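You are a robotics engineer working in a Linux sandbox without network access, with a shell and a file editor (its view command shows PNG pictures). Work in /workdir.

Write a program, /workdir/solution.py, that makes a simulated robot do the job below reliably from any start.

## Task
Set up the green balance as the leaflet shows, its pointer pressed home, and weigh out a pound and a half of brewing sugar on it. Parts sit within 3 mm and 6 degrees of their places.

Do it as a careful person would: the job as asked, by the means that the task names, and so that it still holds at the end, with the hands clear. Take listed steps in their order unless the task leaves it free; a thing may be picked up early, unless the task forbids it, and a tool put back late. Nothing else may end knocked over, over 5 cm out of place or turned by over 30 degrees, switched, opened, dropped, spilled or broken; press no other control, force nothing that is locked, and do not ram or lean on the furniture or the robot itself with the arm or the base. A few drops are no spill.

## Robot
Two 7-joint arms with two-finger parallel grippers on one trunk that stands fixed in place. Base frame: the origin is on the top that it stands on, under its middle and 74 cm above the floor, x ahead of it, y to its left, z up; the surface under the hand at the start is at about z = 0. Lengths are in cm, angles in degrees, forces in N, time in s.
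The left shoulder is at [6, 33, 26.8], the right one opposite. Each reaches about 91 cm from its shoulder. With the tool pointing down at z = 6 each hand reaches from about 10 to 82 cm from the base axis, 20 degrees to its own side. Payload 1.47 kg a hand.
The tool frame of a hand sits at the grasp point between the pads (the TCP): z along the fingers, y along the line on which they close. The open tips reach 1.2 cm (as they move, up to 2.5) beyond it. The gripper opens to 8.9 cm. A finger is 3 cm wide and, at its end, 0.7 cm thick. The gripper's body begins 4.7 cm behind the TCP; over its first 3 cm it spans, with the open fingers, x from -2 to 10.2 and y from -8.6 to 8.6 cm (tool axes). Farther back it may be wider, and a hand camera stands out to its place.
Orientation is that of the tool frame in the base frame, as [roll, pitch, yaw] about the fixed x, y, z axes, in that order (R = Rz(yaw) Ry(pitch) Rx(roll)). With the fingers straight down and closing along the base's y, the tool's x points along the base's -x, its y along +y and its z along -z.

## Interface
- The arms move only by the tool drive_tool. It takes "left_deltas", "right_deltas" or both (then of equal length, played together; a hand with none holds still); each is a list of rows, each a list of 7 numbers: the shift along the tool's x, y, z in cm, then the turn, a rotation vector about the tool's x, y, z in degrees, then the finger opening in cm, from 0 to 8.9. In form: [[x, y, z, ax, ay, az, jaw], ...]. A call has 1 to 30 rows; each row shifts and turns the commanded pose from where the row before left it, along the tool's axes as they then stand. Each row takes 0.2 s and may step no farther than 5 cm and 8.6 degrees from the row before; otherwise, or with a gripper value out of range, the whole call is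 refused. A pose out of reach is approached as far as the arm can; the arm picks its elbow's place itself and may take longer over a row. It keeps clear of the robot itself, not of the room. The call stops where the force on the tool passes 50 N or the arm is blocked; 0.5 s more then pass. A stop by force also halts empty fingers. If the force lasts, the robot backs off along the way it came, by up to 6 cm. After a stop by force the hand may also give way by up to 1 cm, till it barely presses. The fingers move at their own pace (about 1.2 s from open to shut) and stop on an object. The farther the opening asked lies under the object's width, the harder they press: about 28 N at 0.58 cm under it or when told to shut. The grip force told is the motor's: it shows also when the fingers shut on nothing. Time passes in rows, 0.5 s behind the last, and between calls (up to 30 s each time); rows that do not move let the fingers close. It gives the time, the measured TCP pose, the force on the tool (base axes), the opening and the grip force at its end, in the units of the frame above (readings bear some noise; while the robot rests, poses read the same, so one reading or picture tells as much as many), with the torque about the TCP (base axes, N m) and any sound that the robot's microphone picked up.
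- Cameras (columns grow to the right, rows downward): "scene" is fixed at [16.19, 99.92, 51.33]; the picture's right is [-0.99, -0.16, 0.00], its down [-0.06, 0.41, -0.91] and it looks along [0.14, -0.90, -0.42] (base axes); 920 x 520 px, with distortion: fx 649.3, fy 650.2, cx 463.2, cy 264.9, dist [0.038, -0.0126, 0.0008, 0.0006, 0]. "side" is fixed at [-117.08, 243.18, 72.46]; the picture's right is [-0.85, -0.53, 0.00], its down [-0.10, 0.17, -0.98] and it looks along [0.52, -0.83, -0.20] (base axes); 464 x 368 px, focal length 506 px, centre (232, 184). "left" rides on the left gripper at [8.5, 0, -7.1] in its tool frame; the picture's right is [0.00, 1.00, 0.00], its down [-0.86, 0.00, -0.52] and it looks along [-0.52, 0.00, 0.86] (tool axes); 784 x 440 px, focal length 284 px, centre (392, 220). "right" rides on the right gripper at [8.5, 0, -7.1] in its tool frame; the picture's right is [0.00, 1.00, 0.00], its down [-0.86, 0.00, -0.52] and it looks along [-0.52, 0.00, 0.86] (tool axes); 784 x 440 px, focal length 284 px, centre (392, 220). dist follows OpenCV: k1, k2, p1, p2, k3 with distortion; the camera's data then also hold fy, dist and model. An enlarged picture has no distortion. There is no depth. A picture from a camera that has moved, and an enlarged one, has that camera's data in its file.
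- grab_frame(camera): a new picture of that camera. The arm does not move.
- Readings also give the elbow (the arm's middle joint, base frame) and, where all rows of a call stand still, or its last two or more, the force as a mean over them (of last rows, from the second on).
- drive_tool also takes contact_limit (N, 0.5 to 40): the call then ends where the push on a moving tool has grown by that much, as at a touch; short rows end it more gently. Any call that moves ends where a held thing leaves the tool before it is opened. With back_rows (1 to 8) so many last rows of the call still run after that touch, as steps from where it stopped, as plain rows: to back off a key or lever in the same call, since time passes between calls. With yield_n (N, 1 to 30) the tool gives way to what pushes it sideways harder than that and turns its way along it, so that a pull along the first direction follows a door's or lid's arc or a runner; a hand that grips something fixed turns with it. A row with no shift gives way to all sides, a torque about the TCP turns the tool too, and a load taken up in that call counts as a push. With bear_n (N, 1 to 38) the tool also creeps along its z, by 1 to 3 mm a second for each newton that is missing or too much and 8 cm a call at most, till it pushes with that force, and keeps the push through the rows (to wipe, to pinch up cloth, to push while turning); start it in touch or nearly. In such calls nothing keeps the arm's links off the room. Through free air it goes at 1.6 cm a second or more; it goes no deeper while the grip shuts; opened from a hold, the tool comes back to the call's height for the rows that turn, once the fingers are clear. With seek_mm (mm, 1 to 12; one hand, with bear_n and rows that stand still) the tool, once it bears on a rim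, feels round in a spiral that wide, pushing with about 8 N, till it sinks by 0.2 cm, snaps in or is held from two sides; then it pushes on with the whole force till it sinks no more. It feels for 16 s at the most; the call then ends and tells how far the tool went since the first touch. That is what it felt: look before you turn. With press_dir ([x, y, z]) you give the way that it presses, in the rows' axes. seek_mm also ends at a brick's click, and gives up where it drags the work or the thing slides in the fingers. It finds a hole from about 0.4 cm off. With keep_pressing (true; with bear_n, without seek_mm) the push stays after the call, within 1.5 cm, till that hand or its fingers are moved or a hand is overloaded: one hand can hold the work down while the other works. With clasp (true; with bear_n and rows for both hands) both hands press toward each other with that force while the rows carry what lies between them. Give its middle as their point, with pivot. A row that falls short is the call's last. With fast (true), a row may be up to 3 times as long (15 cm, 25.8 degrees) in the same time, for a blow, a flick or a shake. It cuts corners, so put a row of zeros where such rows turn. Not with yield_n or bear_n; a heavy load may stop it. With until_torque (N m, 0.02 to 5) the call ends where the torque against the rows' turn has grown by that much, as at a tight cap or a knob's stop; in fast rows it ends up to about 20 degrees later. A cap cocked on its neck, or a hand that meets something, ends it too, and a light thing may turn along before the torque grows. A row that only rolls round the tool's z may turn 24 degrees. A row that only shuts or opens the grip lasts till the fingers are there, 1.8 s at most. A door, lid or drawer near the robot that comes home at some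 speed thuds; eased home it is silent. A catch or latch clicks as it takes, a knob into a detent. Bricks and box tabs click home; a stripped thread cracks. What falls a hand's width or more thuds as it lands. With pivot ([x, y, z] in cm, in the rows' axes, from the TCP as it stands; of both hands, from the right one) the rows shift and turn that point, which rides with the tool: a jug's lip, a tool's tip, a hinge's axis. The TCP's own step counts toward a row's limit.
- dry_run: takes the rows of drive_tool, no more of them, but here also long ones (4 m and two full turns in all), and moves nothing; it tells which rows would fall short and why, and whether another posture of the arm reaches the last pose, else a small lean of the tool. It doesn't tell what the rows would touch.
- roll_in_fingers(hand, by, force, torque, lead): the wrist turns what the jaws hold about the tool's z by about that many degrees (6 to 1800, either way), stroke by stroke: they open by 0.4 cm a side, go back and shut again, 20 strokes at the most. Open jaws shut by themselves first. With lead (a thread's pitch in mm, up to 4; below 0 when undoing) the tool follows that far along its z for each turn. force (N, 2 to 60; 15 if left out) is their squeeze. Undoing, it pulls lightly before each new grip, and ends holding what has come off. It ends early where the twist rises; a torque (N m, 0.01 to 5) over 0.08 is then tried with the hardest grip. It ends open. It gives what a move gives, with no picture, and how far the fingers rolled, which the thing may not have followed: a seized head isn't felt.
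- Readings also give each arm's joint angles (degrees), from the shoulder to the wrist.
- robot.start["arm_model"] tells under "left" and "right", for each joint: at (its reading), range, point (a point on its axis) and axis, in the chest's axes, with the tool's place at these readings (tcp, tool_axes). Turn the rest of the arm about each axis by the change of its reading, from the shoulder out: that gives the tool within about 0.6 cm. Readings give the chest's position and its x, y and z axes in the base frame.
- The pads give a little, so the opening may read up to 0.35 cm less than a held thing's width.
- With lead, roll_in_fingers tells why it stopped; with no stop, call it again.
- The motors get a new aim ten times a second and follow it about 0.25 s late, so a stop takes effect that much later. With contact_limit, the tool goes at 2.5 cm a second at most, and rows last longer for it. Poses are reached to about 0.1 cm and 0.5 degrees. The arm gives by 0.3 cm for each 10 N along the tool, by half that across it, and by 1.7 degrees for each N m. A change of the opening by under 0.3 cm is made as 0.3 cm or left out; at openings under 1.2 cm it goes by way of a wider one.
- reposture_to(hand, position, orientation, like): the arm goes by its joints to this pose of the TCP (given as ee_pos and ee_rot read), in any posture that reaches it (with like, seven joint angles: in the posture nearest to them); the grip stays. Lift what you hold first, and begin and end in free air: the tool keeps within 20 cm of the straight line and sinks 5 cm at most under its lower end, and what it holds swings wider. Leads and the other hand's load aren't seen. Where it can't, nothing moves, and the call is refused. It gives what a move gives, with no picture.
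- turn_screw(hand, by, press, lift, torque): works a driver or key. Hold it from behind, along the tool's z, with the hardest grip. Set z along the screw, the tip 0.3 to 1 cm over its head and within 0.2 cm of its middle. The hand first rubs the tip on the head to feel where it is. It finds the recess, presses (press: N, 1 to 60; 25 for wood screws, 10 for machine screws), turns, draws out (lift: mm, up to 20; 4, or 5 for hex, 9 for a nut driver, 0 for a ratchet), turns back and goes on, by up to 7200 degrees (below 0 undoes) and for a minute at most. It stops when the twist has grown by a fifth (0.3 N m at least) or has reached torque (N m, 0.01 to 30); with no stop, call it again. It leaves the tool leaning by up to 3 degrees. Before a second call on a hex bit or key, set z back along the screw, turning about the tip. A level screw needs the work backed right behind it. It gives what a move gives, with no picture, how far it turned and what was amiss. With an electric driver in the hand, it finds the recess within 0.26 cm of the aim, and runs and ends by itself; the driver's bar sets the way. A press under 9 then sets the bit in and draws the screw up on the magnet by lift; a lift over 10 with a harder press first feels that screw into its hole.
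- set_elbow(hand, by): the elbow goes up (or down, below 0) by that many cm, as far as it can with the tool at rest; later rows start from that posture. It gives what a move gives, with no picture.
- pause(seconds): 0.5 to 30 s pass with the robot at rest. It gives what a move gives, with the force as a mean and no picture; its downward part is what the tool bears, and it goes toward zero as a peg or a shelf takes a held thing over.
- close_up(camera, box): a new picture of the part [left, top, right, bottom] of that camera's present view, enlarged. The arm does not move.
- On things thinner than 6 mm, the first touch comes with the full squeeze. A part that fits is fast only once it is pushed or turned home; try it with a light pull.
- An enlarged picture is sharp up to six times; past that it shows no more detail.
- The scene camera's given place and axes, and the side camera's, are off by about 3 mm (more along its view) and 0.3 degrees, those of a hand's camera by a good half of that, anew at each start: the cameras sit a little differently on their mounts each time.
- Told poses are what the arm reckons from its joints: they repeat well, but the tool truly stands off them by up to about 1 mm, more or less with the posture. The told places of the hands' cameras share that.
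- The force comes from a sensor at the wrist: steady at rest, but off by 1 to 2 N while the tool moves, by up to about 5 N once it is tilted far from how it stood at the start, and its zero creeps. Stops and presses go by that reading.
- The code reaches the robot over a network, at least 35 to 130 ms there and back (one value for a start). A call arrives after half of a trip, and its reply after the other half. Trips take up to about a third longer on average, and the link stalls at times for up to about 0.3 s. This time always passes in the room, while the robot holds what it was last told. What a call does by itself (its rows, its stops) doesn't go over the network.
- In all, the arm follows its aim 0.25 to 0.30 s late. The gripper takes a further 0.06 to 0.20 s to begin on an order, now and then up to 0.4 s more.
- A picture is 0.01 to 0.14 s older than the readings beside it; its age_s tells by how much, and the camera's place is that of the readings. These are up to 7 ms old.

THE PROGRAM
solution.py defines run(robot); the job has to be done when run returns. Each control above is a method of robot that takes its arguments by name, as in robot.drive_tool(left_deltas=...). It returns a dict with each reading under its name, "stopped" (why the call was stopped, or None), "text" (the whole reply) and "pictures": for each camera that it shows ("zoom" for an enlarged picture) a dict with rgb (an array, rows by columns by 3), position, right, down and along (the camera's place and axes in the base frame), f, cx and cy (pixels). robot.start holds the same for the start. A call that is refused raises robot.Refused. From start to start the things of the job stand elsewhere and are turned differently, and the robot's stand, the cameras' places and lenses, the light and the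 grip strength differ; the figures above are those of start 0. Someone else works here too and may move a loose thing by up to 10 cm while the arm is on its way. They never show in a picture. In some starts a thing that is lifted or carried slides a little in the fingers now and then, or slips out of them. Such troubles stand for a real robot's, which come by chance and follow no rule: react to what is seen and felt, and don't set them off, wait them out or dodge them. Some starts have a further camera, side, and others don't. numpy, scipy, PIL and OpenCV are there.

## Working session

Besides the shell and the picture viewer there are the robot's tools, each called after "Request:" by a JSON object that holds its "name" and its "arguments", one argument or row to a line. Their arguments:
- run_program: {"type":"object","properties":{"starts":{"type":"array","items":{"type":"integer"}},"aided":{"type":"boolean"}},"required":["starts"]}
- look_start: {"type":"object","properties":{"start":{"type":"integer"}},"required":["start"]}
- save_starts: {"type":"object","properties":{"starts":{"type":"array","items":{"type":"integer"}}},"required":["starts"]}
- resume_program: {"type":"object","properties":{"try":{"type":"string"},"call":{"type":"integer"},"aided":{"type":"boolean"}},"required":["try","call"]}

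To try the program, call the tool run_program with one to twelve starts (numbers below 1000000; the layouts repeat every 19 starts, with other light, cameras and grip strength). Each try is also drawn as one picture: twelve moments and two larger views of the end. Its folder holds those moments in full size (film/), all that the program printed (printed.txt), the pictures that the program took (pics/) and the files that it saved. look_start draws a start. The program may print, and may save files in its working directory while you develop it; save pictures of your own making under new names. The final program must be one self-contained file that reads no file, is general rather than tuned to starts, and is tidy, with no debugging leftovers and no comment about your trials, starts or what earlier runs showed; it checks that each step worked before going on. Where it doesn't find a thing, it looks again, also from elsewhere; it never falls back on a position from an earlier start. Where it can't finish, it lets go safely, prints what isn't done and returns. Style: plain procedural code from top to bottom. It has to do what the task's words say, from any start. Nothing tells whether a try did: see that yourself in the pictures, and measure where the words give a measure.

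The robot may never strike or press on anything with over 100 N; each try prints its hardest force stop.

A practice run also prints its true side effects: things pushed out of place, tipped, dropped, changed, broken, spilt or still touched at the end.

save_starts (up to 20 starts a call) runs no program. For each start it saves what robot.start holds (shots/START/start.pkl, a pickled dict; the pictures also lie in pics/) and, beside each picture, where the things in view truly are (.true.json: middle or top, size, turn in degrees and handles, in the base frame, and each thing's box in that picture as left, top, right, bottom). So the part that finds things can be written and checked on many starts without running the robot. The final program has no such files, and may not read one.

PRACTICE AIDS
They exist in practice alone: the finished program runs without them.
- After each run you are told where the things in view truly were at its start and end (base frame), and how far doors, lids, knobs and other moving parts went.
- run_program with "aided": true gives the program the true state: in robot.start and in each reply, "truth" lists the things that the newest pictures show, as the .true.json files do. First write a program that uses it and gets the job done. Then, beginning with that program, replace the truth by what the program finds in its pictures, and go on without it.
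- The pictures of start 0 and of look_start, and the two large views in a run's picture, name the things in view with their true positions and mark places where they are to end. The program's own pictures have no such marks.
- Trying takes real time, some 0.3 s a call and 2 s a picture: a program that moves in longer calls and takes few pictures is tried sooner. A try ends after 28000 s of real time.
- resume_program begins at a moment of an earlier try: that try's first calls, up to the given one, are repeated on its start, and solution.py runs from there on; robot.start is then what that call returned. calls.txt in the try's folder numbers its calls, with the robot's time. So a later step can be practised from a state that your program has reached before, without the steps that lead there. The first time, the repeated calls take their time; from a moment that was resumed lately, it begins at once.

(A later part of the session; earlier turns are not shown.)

View /workdir/pics/m1.png

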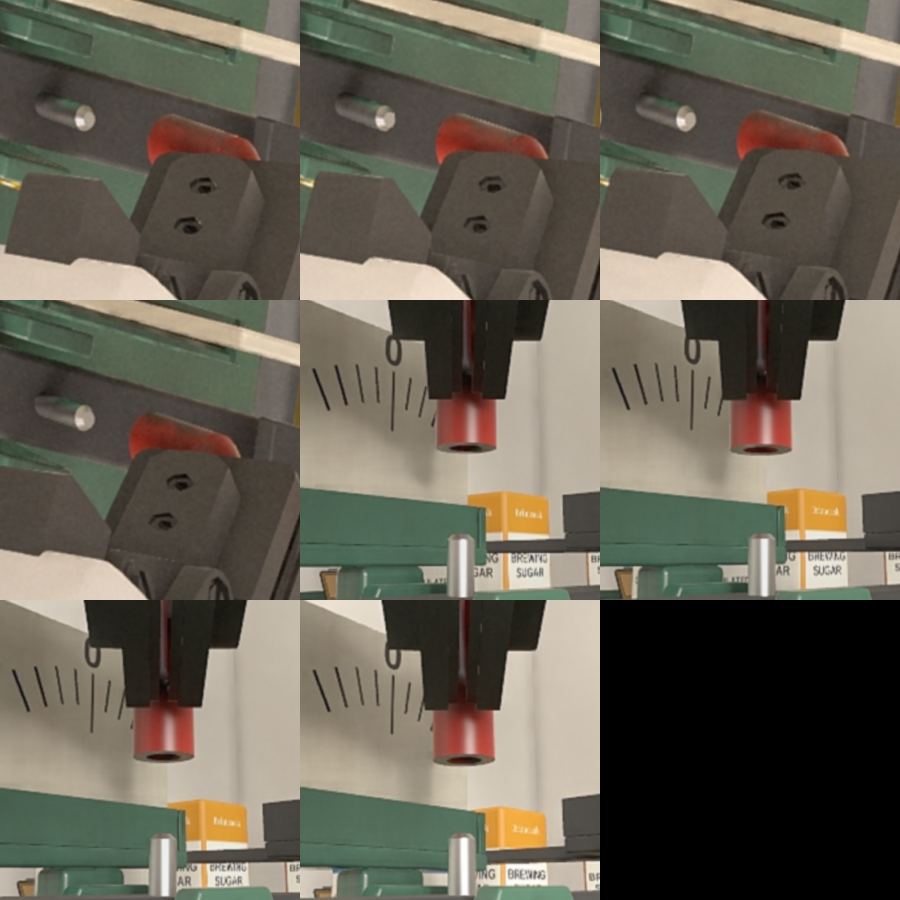

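```bash
cd /workdir && wc -l src/*.py dev/*.py && cat src/a_geom.py src/b_things.py
```

```text
   149 src/a_geom.py
   196 src/b_things.py
   143 src/c_vision.py
   177 src/d_search.py
   151 src/e_motion.py
   176 src/f_look.py
   215 src/g_plan.py
   226 src/h_steps.py
     5 dev/build.py
    18 dev/col.py
    36 dev/col2.py
    77 dev/dbg.py
    38 dev/dims.py
     6 dev/ed.py
    55 dev/lib0.py
    77 dev/lib1.py
    12 dev/mont.py
     3 dev/rec.py
    20 dev/replay.py
  1433 dev/sol.py
    12 dev/t_cal.py
    17 dev/t_cal2.py
    10 dev/t_dims.py
     7 dev/t_maps.py
    39 dev/t_plan.py
    15 dev/t_ptr.py
    10 dev/t_rp.py
    17 dev/t_search.py
     8 dev/t_show.py
    41 dev/tri.py
    33 dev/u.py
    13 dev/v.py
    36 dev/x_elbow.py
  3471 total
"""Sets up the green kitchen balance and weighs out a pound and a half of brewing sugar.

Lengths are in cm, angles in degrees and forces in N; a pose is a 4 x 4 matrix. Every thing is a
set of convex solids, which serves both to fit it to pictures and to keep the hands off it.
"""
import heapq
import itertools
from functools import lru_cache
from types import SimpleNamespace

import cv2
import numpy as np
from scipy import ndimage
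from scipy.spatial import ConvexHull
from scipy.spatial.transform import Rotation

X, Y, Z = np.eye(3)
inverse = np.linalg.inv
length = np.linalg.norm


# ---------------------------------------------------------------------------------------------
# Poses and shapes
# ---------------------------------------------------------------------------------------------

def unit(vectors):
    return vectors / np.maximum(length(vectors, axis=-1, keepdims=True), 1e-9)


def wrap(angle):
    return (angle + 180) % 360 - 180


def bearing(vector):
    return np.degrees(np.arctan2(vector[..., 1], vector[..., 0]))


def turn(vector):
    return Rotation.from_rotvec(vector, degrees=True).as_matrix()


def turn_of(matrix):
    return Rotation.from_matrix(matrix).as_rotvec(degrees=True)


def swing(start, end):
    """The shortest turn, as a rotation vector, from one direction to another."""
    axis = np.cross(start, end)
    return unit(axis + 1e-8 * X) * np.degrees(np.arctan2(length(axis), start @ end))


def frame(place=(0, 0, 0), axes=np.eye(3)):
    pose = np.eye(4)
    pose[:3, :3], pose[:3, 3] = axes, place
    return pose


def carried(pose, points):
    return np.asarray(points, float) @ pose[:3, :3].T + pose[:3, 3]


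def shifted(pose, shift):
    return frame(shift) @ pose


def turned(pose, vector, pivot):
    axes = turn(vector)
    return frame(pivot - axes @ pivot, axes) @ pose


def apart(first, second):
    """The distance and the angle between two poses."""
    step = inverse(first) @ second
    return length(step[:3, 3]), length(turn_of(step[:3, :3]))


def corners(xs, ys, zs):
    return np.array(list(itertools.product(xs, ys, zs)), float)


def ring(radius, z, count=32):
    angles = np.arange(count) * 2 * np.pi / count
    radius /= np.cos(np.pi / count)
    return np.c_[radius * np.cos(angles), radius * np.sin(angles), np.full(count, z)]


def solid(colour, *point_sets, spacing=0.4):
    """The convex hull of the points: its planes, and points along its edges with their faces."""
    hull = ConvexHull(np.vstack(point_sets))
    normals = hull.equations[:, :3]
    points, tangents, faces = [], [], []
    for face, (triangle, neighbours) in enumerate(zip(hull.simplices, hull.neighbors)):
        for index, other in enumerate(neighbours):
            if face < other and normals[face] @ normals[other] < 0.9999:
                start, end = hull.points[np.delete(triangle, index)]
                count = int(np.ceil(length(end - start) / spacing))
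                points += [start + (end - start) * (k + 0.5) / count for k in range(count)]
                tangents += [(end - start) / count] * count
                faces += [normals[[face, other]]] * count
    planes = np.unique(hull.equations.round(6) + 0.0, axis=0)
    return SimpleNamespace(points=np.array(points), tangents=np.array(tangents),
                           faces=np.array(faces), colours=np.full(len(points), colour),
                           planes=planes, counts=np.array([len(planes)]))


def box(colour, xs, ys, zs, spacing=0.4):
    return solid(colour, corners(xs, ys, zs), spacing=spacing)


def vessel(shape, floor):
    """An open vessel keeps all its edges, but only its floor is solid."""
    shape.planes[shape.planes[:, 2].argmax(), 3] = -floor
    return shape


def joined(shapes):
    return SimpleNamespace(**{key: np.concatenate([getattr(shape, key) for shape in shapes])
                              for key in vars(shapes[0])})


def placed(shape, pose):
    axes = pose[:3, :3].T
    return SimpleNamespace(points=carried(pose, shape.points), tangents=shape.tangents @ axes,
                           faces=shape.faces @ axes, colours=shape.colours,
                           planes=shape.planes @ inverse(pose), counts=shape.counts)


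def per_solid(operation, values, shape):
    ends = np.cumsum(shape.counts).tolist()
    return np.array([operation.reduce(values[start:end]) for start, end in zip([0] + ends, ends)])


def distances(points, shape):
    """How far each point lies outside the shape; below zero inside it."""
    heights = shape.planes[:, :3] @ points.T + shape.planes[:, 3:]
    return per_solid(np.maximum, heights, shape).min(axis=0)


def hidden(eye, points, shape):
    """Which points the shape hides from the eye."""
    near = (shape.planes[:, :3] @ eye + shape.planes[:, 3])[:, None]
    far = shape.planes[:, :3] @ points.T + shape.planes[:, 3:]
    crossing = np.abs(near) / (np.abs(near - far) + 1e-9)
    enters = np.where(near > 0, np.where(far < 0, crossing, np.inf), 0)
    leaves = np.where((near <= 0) & (far > 0), crossing, 1)
    enters, leaves = per_solid(np.maximum, enters, shape), per_solid(np.minimum, leaves, shape)
    return ((enters > 0.03) & (leaves > enters + 0.002)).any(axis=0)


# ---------------------------------------------------------------------------------------------
# The hand
# ---------------------------------------------------------------------------------------------

SIDES = {"left": 1, "right": -1}
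OTHER = {"left": "right", "right": "left"}
SHOULDERS = {hand: np.array([6.0, 33.0 * side, 26.8]) for hand, side in SIDES.items()}
DOWN = np.diag([-1.0, 1.0, -1.0])
OPEN = 8.9
CAMERA = frame([8.5, 0, -7.1], turn(-31.17 * Y) @ turn(90 * Z))
FOCAL, PICTURE = 283.6, np.array([784, 440])


def tip(opening):
    """How far the finger tips reach beyond the TCP."""
    return np.sqrt(5.5 ** 2 - (opening / 2 - 0.9) ** 2) - 2.98


@lru_cache(maxsize=None)
def hand_shape(opening):
    end, inner = tip(opening), opening / 2
    joint_y = np.interp(opening, [0, 3, 6, OPEN], [5.2, 6.6, 7.8, 8.7])
    joint_z = np.interp(opening, [0, 3, 6, OPEN], [-3.7, -4.5, -5.5, -6.8])
    solids = [solid("", corners([-2.5, 2.5], [-5.2, 5.2], [-4.6]),
                    corners([-3.8, 3.8], [-5.2, 5.2], [-15]), spacing=1.5),
              box("", [-5.4, -3], [-2.5, 2.5], [-12, -8.5], 1.5),
              solid("", carried(CAMERA, corners([-1.4, 1.4], [-1.4, 1.4], [-2.9, -0.1])),
                    corners([3.7], [-1, 1], [-13.5, -11]), spacing=1.5),
              solid("", ring(4.5, -15, 8), ring(4.5, -30, 8), spacing=2)]
    for side in (-1, 1):
        pad = [side * inner, side * (inner + 0.7)]
        solids += [solid("", corners([-1.5, 1.5], pad, [end - 4.1, end - 0.15]),
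                         corners([-1.35, 1.35], pad, [end])),
                   box("", [-0.75, 0.75], [side * inner, side * (inner + 1.3)],
                       [end - 4.5, end - 1], 0.8),
                   solid("", corners([-1.3, 1.3], [side * (inner + 0.3), side * (inner + 1.6)],
                                     [end - 3.8]),
                         corners([-0.7, 0.7], [side * joint_y], [joint_z + 0.4, joint_z - 1]),
                         corners([-1.3, 1.3], [side * 1.5], [-6]), spacing=0.8)]
    return joined(solids)


# ---------------------------------------------------------------------------------------------
# The kit. The balance's frame lies on the table under its pivot, with x towards the leaflet and
# y towards the spike; a part's frame lies in the middle of its foot.
# ---------------------------------------------------------------------------------------------

BOARD_TOP = 0.9
ROUND = range(0, 360, 15)
BEAM_ARM, BEAM_SWING, PIVOT = 10.0, 4.0, 6.7 * Z
BOARD = box("", [-11, 21], [-40, 40], [-1, BOARD_TOP], 1)
LEAFLET = solid("", corners([22.2, 42], [-22.3, 22.3], [0, 0.4]),
                corners([40.3, 42], [-22.3, 22.3], [26.5]), spacing=1)
FRAME = joined([
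    box("green", [-5, 5], [-13.5, 13.5], [BOARD_TOP, 2.7]),
    box("green", [2.25, 3.35], [-3.4, 3.4], [7.95, 9.6]),
    *(solid("green", corners(xs, [-3.2, 3.2], [2.7]), corners(xs, [-1.05, 1.05], [7.6]))
      for xs in ([1.3, 1.95], [-1.3, -1.95])),
    box("", [14.4, 15.6], [4.05, 10.95], [BOARD_TOP, 2.1]),
    box("", [14.7, 15.3], [-0.3, 0.3], [BOARD_TOP, 2.1])])
BEAM = joined([box("dark", [-1.1, 1.1], [-10.5, 10.5], [6.1, 7.3]),
               solid("", ring(0.3, 7.3, 8), ring(0.3, 8.6, 8))])
SPIKE = joined([solid("dark", ring(2.39, 8.55), ring(2.39, 8.9)),
                solid("", ring(0.5, 8.9, 8), ring(0.5, 14.7, 8))])
CRADLE = joined([box("dark", [-10.2, 10.2], [-1.2, 1.2], [8.55, 8.9]),
                 box("dark", [-1.2, 1.2], [-4.2, 4.2], [8.55, 8.9]),
                 *(box("dark", [9.8 * side, 10.2 * side], [-1.2, 1.2], [8.9, 10.2])
                   for side in (-1, 1)),
                 *(box("dark", [-1.2, 1.2], [3.85 * side, 4.2 * side], [8.9, 10.2])
                   for side in (-1, 1))])


def balance_shape(tilt):
    """The balance with its beam level (0), or its spike's side down (1) or up (-1)."""
    arm = turn(-tilt * BEAM_SWING * X) @ (BEAM_ARM * Y)
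    return joined([FRAME, placed(BEAM, turned(frame(), -tilt * BEAM_SWING * X, PIVOT)),
                   placed(SPIKE, frame(arm)), placed(CRADLE, frame(-arm))])


def grip(point, closing, width, bites, cost=0.0):
    """Where a part may be taken. The jaws close along `closing`; a bite tells how far their tips
    go past the point, and how far off the pads' middle it lies. Earlier bites are better."""
    return SimpleNamespace(point=np.array(point, float), closing=closing, width=width,
                           bites=bites, cost=cost)


def patch(points, normal, colour, share):
    """A stretch of a part's surface, and the share of it that has the colour."""
    return SimpleNamespace(points=points + 0.05 * normal, normal=normal, colour=colour, share=share)


def kind(shape, grips, turns=ROUND, rests=(Z, X), flips=(), patches=()):
    """A sort of part: the turns about its axis that change nothing, which of its directions may
    point up at rest, and the flips that only its patches tell apart."""
    low, high = shape.points.min(axis=0), shape.points.max(axis=0)
    return SimpleNamespace(shape=shape, colour=shape.colours[0], middle=(low + high) / 2,
                           size=high - low, grips=grips, turns=turns, rests=rests, flips=flips,
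                           patches=patches)


def spokes(step, span=180):
    return [turn(angle * Z) @ Y for angle in range(0, span, step)]


def disc(radii, z):
    return np.vstack([ring(radius, z, 48) for radius in radii])


def weight_kind(radius, height):
    bites = ((0.5, 0), (0.15, 0), (0.2, 0.6))
    radii = np.linspace(0.9, radius - 0.4, 8)
    return kind(solid("dark", ring(radius, 0), ring(radius, height)),
                [grip(height / 2 * Z, spoke, 2 * radius, bites) for spoke in spokes(15)],
                flips=[180 * Y], patches=[patch(disc(radii, height), Z, "cream", 0.12),
                                          patch(disc(radii, 0), -Z, "cream", 0.0)])


def pack_kind(colour, height):
    patches = [patch(disc([1.6, 1.9], height), Z, colour, 0.0),
               patch(disc([1.6, 1.9], 0), -Z, colour, 1.0)]
    for side in spokes(90, 360):
        row = 2.55 * side + np.outer(np.linspace(-2.2, 2.2, 20), np.cross(Z, side))
        patches += [patch(row + 0.67 * height * Z, side, colour, 0.0),
                    patch(row + 0.33 * height * Z, side, colour, 0.8)]
    grips = [grip(z * Z, spoke, 5.3, ((1.5, 0), (0.3, 0)), cost) for spoke in spokes(90)
             for z, cost in ((height - 2.2, 0), (height / 2 + 1, 0.1), (2.5, 1))]
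    return kind(box(colour, [-2.55, 2.55], [-2.55, 2.55], [0, height]), grips, (0, 90, 180, 270),
                (Z, X, Y), [180 * Y], patches)


def plate_kind():
    quarters = [angle * X for angle in (0, 90, 180, 270)]
    patches = []
    for side in (-1, 1):
        scale = corners([0.2 * side], np.linspace(-2, 2, 60), np.linspace(3.2, 5.4, 16))
        for quarter, share in zip(quarters, (0.14, 0.07, 0.0, 0.07)):
            patches.append(patch(carried(turned(frame(), quarter, 2.9 * Z), scale), side * X,
                                 "print", share))
    grips = [grip((0, 0, 4.0), X, 0.4, ((1.2, 0), (0.2, 0))),
             grip((0, 0, 4.0), Y, 6.0, ((0.6, 0), (0.12, 0), (0, 1.0)), 1),
             *(grip(point, X, 0.4, ((0.8, 0), (0, 0)), 0.5)
               for point in ((0, 1.5, 3.8), (0, -1.5, 3.8), (0, 0, 1.6)))]
    return kind(box("cream", [-0.2, 0.2], [-3, 3], [0, 5.8]), grips, (0, 180), (X,), quarters[1:],
                patches)


def pointer_kind():
    hub = solid("red", ring(0.72, 0, 16), ring(0.72, 1.62, 16), ring(0.27, 2.12, 16), spacing=0.2)
    needle = solid("red", ring(0.27, 2.12, 16), ring(0.08, 5.6, 16), spacing=0.2)
    bites = ((0.5, 0), (0.2, 0), (0.4, 0.9), (0.2, 0.6), (0.2, 0.9), (0, 0), (0, 0.3), (0, 0.6),
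             (0, 0.8), (0.3, 1.5))
    grips = [grip(z * Z, turn(roll * Z) @ Y, width, bites, cost + abs(roll) / 30)
             for roll in (0, 10, -10, 20, -20, 45, -45, 90)
             for z, width, cost in ((0.85, 1.4, 0), (3.0, 0.45, 1), (3.9, 0.45, 1.5))]
    grips.append(grip(2.8 * Z, Z, 5.6, ((0.55, 0), (0.5, 0.8)), 3))
    return kind(joined([hub, needle]), grips, rests=(X,))


def dish_kind():
    bites = ((0.5, 0), (0.1, 0), (-0.1, 0.6))
    return kind(vessel(solid("brass", ring(4.55, 0.05), ring(4.58, 1.7)), 0.4),
                [grip(4.31 * spoke + 1.1 * Z, spoke, 0.55, bites) for spoke in spokes(15, 360)],
                rests=(Z,), flips=[180 * Y])


def pan_kind():
    rounded = [ring(0.6, z, 12) + corner for z in (0, 3) for corner in corners([-9, 9], [-3, 3], [0])]
    bites = ((0.7, 0), (0.2, 0))
    grips = [grip((x, 0, 2), Y, 7.4, bites, abs(x) / 3) for x in (-3.5, 0, 3.5)]
    grips += [grip((x, y, 2), Y, 0.4, bites, 2) for x in (-3.5, 0, 3.5) for y in (-3.5, 3.5)]
    return kind(vessel(solid("brass", *rounded), 0.4), grips, (0, 180), (Z,), [180 * Y])


def thing_of(name, sort, seat=None, mouth=0.0, slack=0.0, pounds=0.0, play=0.25):
    """A thing on the bench. A part has a seat on the level balance, which it goes straight down
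    into from the height `mouth`; it may be let go `slack` short of it, and end `play` beside it."""
    return SimpleNamespace(name=name, kind=sort, seat=seat, mouth=mouth, slack=slack, pounds=pounds,
                           play=play, pose=None, last_seen=None, seated=False)


def kit():
    """The parts in the leaflet's order, then the things that are to stay where they are."""
    pack = pack_kind("orange", 11.8)
    return [
        thing_of("scale plate", plate_kind(), (2.8, 0, 8.4), 9.6, 0.6),
        thing_of("pointer", pointer_kind(), (0, 0, 7.35), 8.6, 0.18),
        thing_of("weight dish", dish_kind(), (0, BEAM_ARM, 8.9), 14.7, 3.0, 0.4),
        thing_of("pan", pan_kind(), (0, -BEAM_ARM, 8.9), 10.2, 0.35, 0.4),
        thing_of("one-pound weight", weight_kind(2.9, 2.5), (0, BEAM_ARM, 9.3), 14.7, 1.5, 1.0),
        thing_of("half-pound weight", weight_kind(2.3, 2.0), (0, BEAM_ARM, 11.8), 14.7, 1.2, 0.5),
        *(thing_of(f"{count} pack of brewing sugar", pack, (x, -BEAM_ARM, 9.3), 11.9, 1.0, 0.5, 0.8)
          for count, x in (("first", 6), ("second", 0), ("third", -6))),
        thing_of("quarter-pound weight", weight_kind(1.8, 1.7)),
        thing_of("pack of granulated sugar", pack_kind("blue", 9.6))]
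```

```bash
cd /workdir && cat src/c_vision.py src/d_search.py
```

```text
# ---------------------------------------------------------------------------------------------
# Pictures
# ---------------------------------------------------------------------------------------------

def ramp(values, start, end):
    return np.clip((values - start) / (end - start), 0, 1)


def colour_maps(rgb):
    """For each colour of the kit, how much every pixel of a white-balanced picture has it."""
    red, green, blue = np.log(rgb + 8).transpose(2, 0, 1)
    warm, yellow, light = red - green, green - blue, rgb.max(axis=2)
    light = light / np.percentile(rgb[::4, ::4, 1], 65)
    golden = ramp(0.12 + 0.25 * yellow - warm, -0.03, 0.03)
    wooden = cv2.dilate(ramp(warm, 0.115, 0.15), np.ones((4, 4)))
    paper = cv2.morphologyEx(light, cv2.MORPH_CLOSE, np.ones((11, 11)))
    return {"print": ramp(light / (paper + 0.01), 0.9, 0.75),
            "green": ramp(-warm, 0.03, 0.12) * ramp(yellow, -0.06, 0) * ramp(yellow, 0.45, 0.3),
            "red": ramp(warm - 1.5 * np.abs(yellow), 0.1, 0.4),
            "blue": ramp(-yellow, 0.1, 0.25),
            "brass": ramp(yellow - np.maximum(warm, 0), 0.24, 0.45) * golden,
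            "orange": ramp(warm, 0.24, 0.36) * ramp(yellow - 0.7 * warm, -0.05, 0.05) * (1 - golden),
            "cream": ramp(warm + yellow, 0.07, 0.15) * ramp(warm, -0.04, 0) * (1 - wooden)
            * ramp(yellow, 0.5, 0.35) * ramp(light, 0.5, 0.7),
            "dark": ramp(light, 0.9, 0.5) * ramp(np.hypot(warm, yellow), 0.4, 0.12)}


def view_of(picture, white, mount):
    """A picture with its colours mapped and its camera's pose corrected by the mount's error."""
    told = frame(picture["position"], np.c_[picture["right"], picture["down"], picture["along"]])
    rgb = cv2.GaussianBlur((picture["rgb"] / white).astype(np.float32), (0, 0), 0.7)
    return SimpleNamespace(told=told, pose=told @ mount, focal=picture["f"], rgb=rgb,
                           centre=np.array([picture["cx"], picture["cy"]]) - 0.5,
                           maps=colour_maps(rgb), hands=[])


def pixels(view, points):
    local = (points - view.pose[:3, 3]) @ view.pose[:3, :3]
    return view.centre + view.focal * local[..., :2] / np.maximum(local[..., 2:], 0.01)


def in_frame(view, points):
    where = pixels(view, points)
    return ((where > 2) & (where < PICTURE - 3)).all(axis=-1)


def sampled(view, image, points):
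    """The image's values where the points show."""
    where = pixels(view, points).reshape(-1, 2).astype(np.float32)
    rows = np.resize(where, (len(where) // 4096 + 1, min(len(where) + 1, 4096), 2))
    values = cv2.remap(image, rows, None, cv2.INTER_LINEAR).reshape(-1, *image.shape[2:])
    return values[:len(where)].reshape(*points.shape[:-1], *image.shape[2:])


def visible(view, points, blockers):
    return in_frame(view, points) & ~hidden(view.pose[:3, 3], points,
                                            joined(blockers + view.hands))


def probes(view, shape, blockers, scale):
    """Short lines across the shape's visible edges, and how strongly an edge shows along each."""
    rays = shape.points - view.pose[:3, 3]
    facing = np.einsum("nfk,nk->nf", shape.faces, rays) < 0
    outline = facing[:, 0] != facing[:, 1]
    crease = facing.all(axis=1) & (shape.faces.prod(axis=1).sum(axis=1) < 0.5) & (scale < 0.1)
    chosen = np.flatnonzero((outline | crease) & (shape.colours != ""))
    points, rays = shape.points[chosen], rays[chosen]
    across = np.cross(shape.tangents[chosen], unit(rays))
    normals = unit(across) * np.sign((across * shape.faces[chosen].sum(axis=1)).sum(axis=1))[:, None]
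    pixel = max(np.mean(rays @ view.pose[:3, 2]), 1) / view.focal
    scale = max(scale, 0.8 * pixel)
    clear = ~hidden(view.pose[:3, 3], points, shape)
    for side in (-1, 1):
        clear &= visible(view, points + (side * normals - 2 * unit(rays)) * (0.12 + scale / 2),
                         blockers)
    chosen, points, normals = chosen[clear], points[clear], normals[clear]
    offsets = np.linspace(-3, 3, 31) * scale
    step = max(0.2 * scale, 1.2 * pixel)
    lines = points[:, None] + normals[:, None] * offsets[:, None]
    reach = normals[:, None] * step
    contrast = length(sampled(view, view.rgb, lines + reach)
                      - sampled(view, view.rgb, lines - reach), axis=-1)
    gate = np.zeros_like(contrast)
    for colour in set(shape.colours[chosen]):
        own = shape.colours[chosen] == colour
        inside, outside = (sampled(view, view.maps[colour], lines[own] + side * 1.7 * reach[own])
                           for side in (-1, 1))
        gate[own] = np.maximum(ramp(inside - outside, 0.03, 0.35) * outline[chosen[own], None],
                               0.25 * inside * (scale < 0.1))
    gate *= in_frame(view, lines + 2 * reach) & in_frame(view, lines - 2 * reach)
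    peaks = contrast == ndimage.maximum_filter1d(contrast, 3, mode="constant", cval=np.inf)
    strengths = peaks * gate * contrast ** 2 / (contrast ** 2 + 12 ** 2)
    return SimpleNamespace(points=points, normals=normals, offsets=offsets, scale=scale,
                           strengths=strengths, outline=outline[chosen],
                           lengths=length(across[clear], axis=1), noise=np.hypot(0.04, scale / 2))


def fit(shape, pose, views, blockers, spread, start=0.4, axes=np.eye(3), camera_spread=(0,) * 6):
    """Fits the shape's edges to the views and gives its pose and the share of its outline found.

    The spreads tell how far the pose (along and about the axes) and the views' camera may be off;
    the camera's correction is made in the views themselves.
    """
    spreads = np.r_[spread, camera_spread] * np.tile(np.repeat([1, np.pi / 180], 3), 2)
    total = np.zeros(12)
    scales = [scale for scale in (0.8, 0.6, 0.4, 0.3, 0.2, 0.12, 0.07, 0.05) if scale <= start]
    for scale in scales:
        body = placed(shape, pose)
        pivot = body.points.mean(axis=0)
        lines = [probes(view, body, blockers, scale) for view in views]
        slopes = [np.c_[line.normals @ axes, np.cross(line.points - pivot, line.normals) @ axes,
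                        -line.normals @ view.pose[:3, :3],
                        np.cross(view.pose[:3, 3] - line.points, line.normals) @ view.pose[:3, :3]]
                  * spreads for view, line in zip(views, lines)]
        step = np.zeros(12)
        for _ in range(5):
            matrix, vector, found, expected = np.eye(12), -total, 0.0, 1.0
            for line, slope in zip(lines, slopes):
                misses = (line.offsets - (slope @ step)[:, None]) / line.scale
                pulls = line.strengths * np.exp(-misses ** 2 / 2) + 1e-9
                targets = pulls @ line.offsets / pulls.sum(axis=1)
                sure = pulls.max(axis=1)
                weights = sure * line.lengths / line.noise ** 2
                matrix += slope.T @ (slope * weights[:, None])
                vector = vector + slope.T @ (weights * targets)
                near = line.strengths * np.exp(-(misses * line.scale / (0.1 + line.scale / 2)) ** 2)
                found += near.max(axis=1) @ (line.lengths * line.outline)
                expected += line.lengths @ line.outline
            step = np.linalg.solve(matrix, vector)
        total += step
        step = step * spreads
        pose = shifted(turned(pose, np.degrees(axes @ step[3:6]), pivot), axes @ step[:3])
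        for view in views:
            view.pose = view.pose @ frame(step[6:9], turn(np.degrees(step[9:])))
    return pose, found / expected


def best_fit(shape, pose, views, blockers, spread, axes=np.eye(3)):
    """The fit next to the expected pose, unless one farther off is clearly better."""
    near, far = (fit(shape, pose, views, blockers, spread, start, axes) for start in (0.2, 0.8))
    return far if far[1] > near[1] + 0.03 else near


# ---------------------------------------------------------------------------------------------
# Finding things in pictures
# ---------------------------------------------------------------------------------------------

FOUND = 0.3


def among(thing, things):
    return any(thing is other for other in things)


def bodies(state, *but):
    """The balance and the things whose places are known, as they stand."""
    return [placed(balance_shape(beam_tilt(state)), state.balance)] + [
        placed(thing.kind.shape, thing.pose) for thing in state.things
        if thing.pose is not None and not among(thing, but)]


def beam_tilt(state, *more):
    """Which way the seated parts, and these as well, tip the beam."""
    loads = [thing.pounds * thing.seat[1] for thing in state.things
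             if thing.seated or among(thing, more)]
    return int(np.sign(round(sum(loads), 3)))


def seat_pose(state, part, tilt):
    rise = -tilt * part.seat[1] * np.sin(np.radians(BEAM_SWING))
    return state.balance @ frame(part.seat + rise * Z)


def ground(state, points):
    """The height of the board or the table under the points."""
    local = carried(inverse(state.balance), points) * [1, 1, 0]
    return BOARD_TOP * (distances(local, BOARD) < 0)


def rolled_up(sort, pose):
    """A round part's pose, turned about its axis so that its y lies level."""
    return pose @ frame(axes=turn(bearing(pose[2]) * Z)) if sort.turns is ROUND else pose


def at_rest(state, sort, pose):
    """The pose set flat on the board or the table, if that is how the part lies; else None."""
    pose, middle = rolled_up(sort, pose), carried(pose, sort.middle)
    for up in [*sort.rests, *-np.array(sort.rests)]:
        tilt = swing(pose[:3, :3] @ up, Z)
        level = turned(pose, tilt, middle)
        drop = carried(level, sort.shape.points)[:, 2].min() - ground(state, middle[None])[0]
        if np.radians(length(tilt)) * sort.size.max() < 0.55 and abs(drop) < 0.3:
            return shifted(level, -drop * Z)
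    return None


def refined(state, thing, pose, views, start=0.4):
    """The thing's pose fitted to the views, and the share of its outline that they show."""
    shape, blockers = thing.kind.shape, bodies(state, thing)
    free, support = fit(shape, pose, views, blockers, (1, 1, 0.3, 5, 5, 20), start)
    for guess, scale in ((free, 0.12), (pose, start)):
        level = at_rest(state, thing.kind, guess)
        if level is not None:
            level, backing = fit(shape, level, views, blockers, (1, 1, 0, 0, 0, 20), scale)
            if backing > support - 0.07 and at_rest(state, thing.kind, level) is not None:
                return level, backing
    return rolled_up(thing.kind, free), support


def coloured_points(state, thing, views):
    """Points in free space that have the thing's colour in most views that show them."""
    grid = np.mgrid[-28:41:0.7, -62:52:0.7, 0.4:18:0.7].reshape(3, -1).T
    points = carried(state.balance, grid)
    votes = np.array([sampled(view, cv2.dilate(view.maps[thing.kind.colour], np.ones((3, 3))), points)
                      > 0.5 for view in views])
    framed = np.array([in_frame(view, points) for view in views])
    chosen = np.flatnonzero(votes.sum(axis=0) >= np.maximum(2, 0.4 * framed.sum(axis=0)))
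    known = bodies(state, thing) + [placed(BOARD, state.balance), state.room]
    kept = []
    for batch in np.array_split(chosen, len(chosen) // 3000 + 1):
        batch = batch[distances(points[batch], joined(known)) > 0.1]
        seen = np.array([visible(view, points[batch], known) for view in views])
        if thing.kind.colour == "cream":
            for view, row in zip(views, seen):
                eye = view.pose[:3, 3]
                behind = eye + (points[batch] - eye) * eye[2] / (eye[2] - points[batch, 2:])
                row &= ~hidden(eye, behind, state.room)
        count = (seen & votes[:, batch]).sum(axis=0)
        kept.append(points[batch[count >= np.maximum(2, 0.7 * seen.sum(axis=0))]])
    return np.vstack(kept)


def cover(sort, views, middles, axes):
    """For many poses at once: how much of the part has its colour, less its surroundings."""
    picks = np.linspace(0, len(sort.shape.points) - 1, 60).astype(int)
    edge = sort.shape.points[picks] - sort.middle
    inner = edge * np.resize([0.9, 0.75, 0.5], (60, 1))
    outer = edge + 0.9 * unit(sort.shape.faces[picks].sum(axis=1))
    points = middles[:, None] + np.vstack([inner, outer]) @ axes.transpose(0, 2, 1)
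    values = np.array([sampled(view, view.maps[sort.colour], points) for view in views])
    framed = np.array([in_frame(view, points) for view in views])
    shares = values.sum(axis=0) / np.maximum(framed.sum(axis=0), 2)
    return shares[:, :60].mean(axis=1) - (shares[:, 60:] ** 2).mean(axis=1)


def guesses(state, thing, points, views, up):
    """Likely poses among the points, best first: at rest with `up` upward, or anyhow if None."""
    sort, known, random, count = thing.kind, joined(bodies(state, thing)), state.random, 2000
    cells = np.unique(points // 5, axis=0, return_inverse=True)[1].ravel()
    odds = 1 / np.bincount(cells)[cells] ** 0.7
    middles = points[random.choice(len(points), count, p=odds / odds.sum())]
    if up is None:
        axes, free = Rotation.random(count, random).as_matrix(), np.ones(3)
    else:
        axes, free = turn(np.outer(random.uniform(0, 360, count), Z)) @ turn(swing(up, Z)), Z
    for wobble, modes in ((1.0, 12), (1.0, 6), (0.7, 4), (0.4, 3), (0.2, 3)):
        middles = middles + random.normal(0, 0.6 * wobble, middles.shape)
        axes = turn(random.normal(0, 14 * wobble, middles.shape) * free) @ axes
        if up is not None:
            middles[:, 2] = ground(state, middles) + sort.size @ up / 2
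        scores = cover(sort, views, middles, axes) - (distances(middles, known) < 0)
        left, groups = np.argsort(-scores), []
        while len(left) and len(groups) < modes:
            near = length(middles[left] - middles[left[0]], axis=1) < 4
            groups.append(np.resize(left[near][:8], 200))
            left = left[~near]
        best = [(scores[group[0]], frame(middles[group[0]], axes[group[0]]) @ frame(-sort.middle))
                for group in groups]
        middles, axes = middles[np.concatenate(groups)], axes[np.concatenate(groups)]
    return [pose for score, pose in best if score > max(0.15, 0.6 * best[0][0])]


def plausible(state, thing, pose):
    """Whether the thing could stay in this pose: touching something, and inside nothing."""
    body = placed(thing.kind.shape, pose)
    others = joined(bodies(state, thing) + [placed(BOARD, state.balance)])
    points = np.vstack([body.points, (body.points + carried(pose, thing.kind.middle)) / 2])
    depths = np.minimum(distances(points, others), points[:, 2])
    return ((depths < -0.6).mean() < 0.02
            and min(depths.min(), distances(others.points, body).min()) < 0.6)


def right_way_up(state, thing, pose, views):
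    """Of the poses with the same outline, the one whose print agrees with the views."""
    options = [pose] + [pose @ turned(frame(), flip, thing.kind.middle) for flip in thing.kind.flips]
    errors = np.zeros(len(options))
    for (index, option), area, view in itertools.product(enumerate(options), thing.kind.patches, views):
        points = carried(option, area.points)
        facing = unit(view.pose[:3, 3] - points[0]) @ option[:3, :3] @ area.normal
        seen = visible(view, points, bodies(state, thing)) if facing > 0.55 else np.zeros(1)
        if seen.mean() > 0.6:
            share = sampled(view, view.maps[area.colour], points[seen]).mean()
            errors[index] += (share - area.share) ** 2 * facing * view.focal
    return options[np.argmin(errors - [0.01 * option[2, 2] for option in options])]


def search(state, thing, views, hints=()):
    """Looks for the thing at the hinted poses and all over the views; gives its pose, or None."""
    points = coloured_points(state, thing, views)
    poses = list(hints)
    for up in (Z, X, None) if len(points) else ():
        poses += guesses(state, thing, points, views, up)
    best, most = None, FOUND
    for pose in poses:
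        pose, support = refined(state, thing, pose, views)
        support += 0.05 * (at_rest(state, thing.kind, pose) is not None)
        DBG.append((0, carried(pose, thing.kind.middle), pose[2, 2], support * plausible(state, thing, pose)))
        if support > most and plausible(state, thing, pose):
            best, most = pose, support
    if best is not None and at_rest(state, thing.kind, best) is None:
        for axis in spokes(60, 360):
            pose = turned(best, 12 * axis, carried(best, thing.kind.middle))
            pose, support = refined(state, thing, pose, views)
            if support > most and plausible(state, thing, pose):
                best, most = pose, support
    return None if best is None else right_way_up(state, thing, best, views)

DBG = []
```

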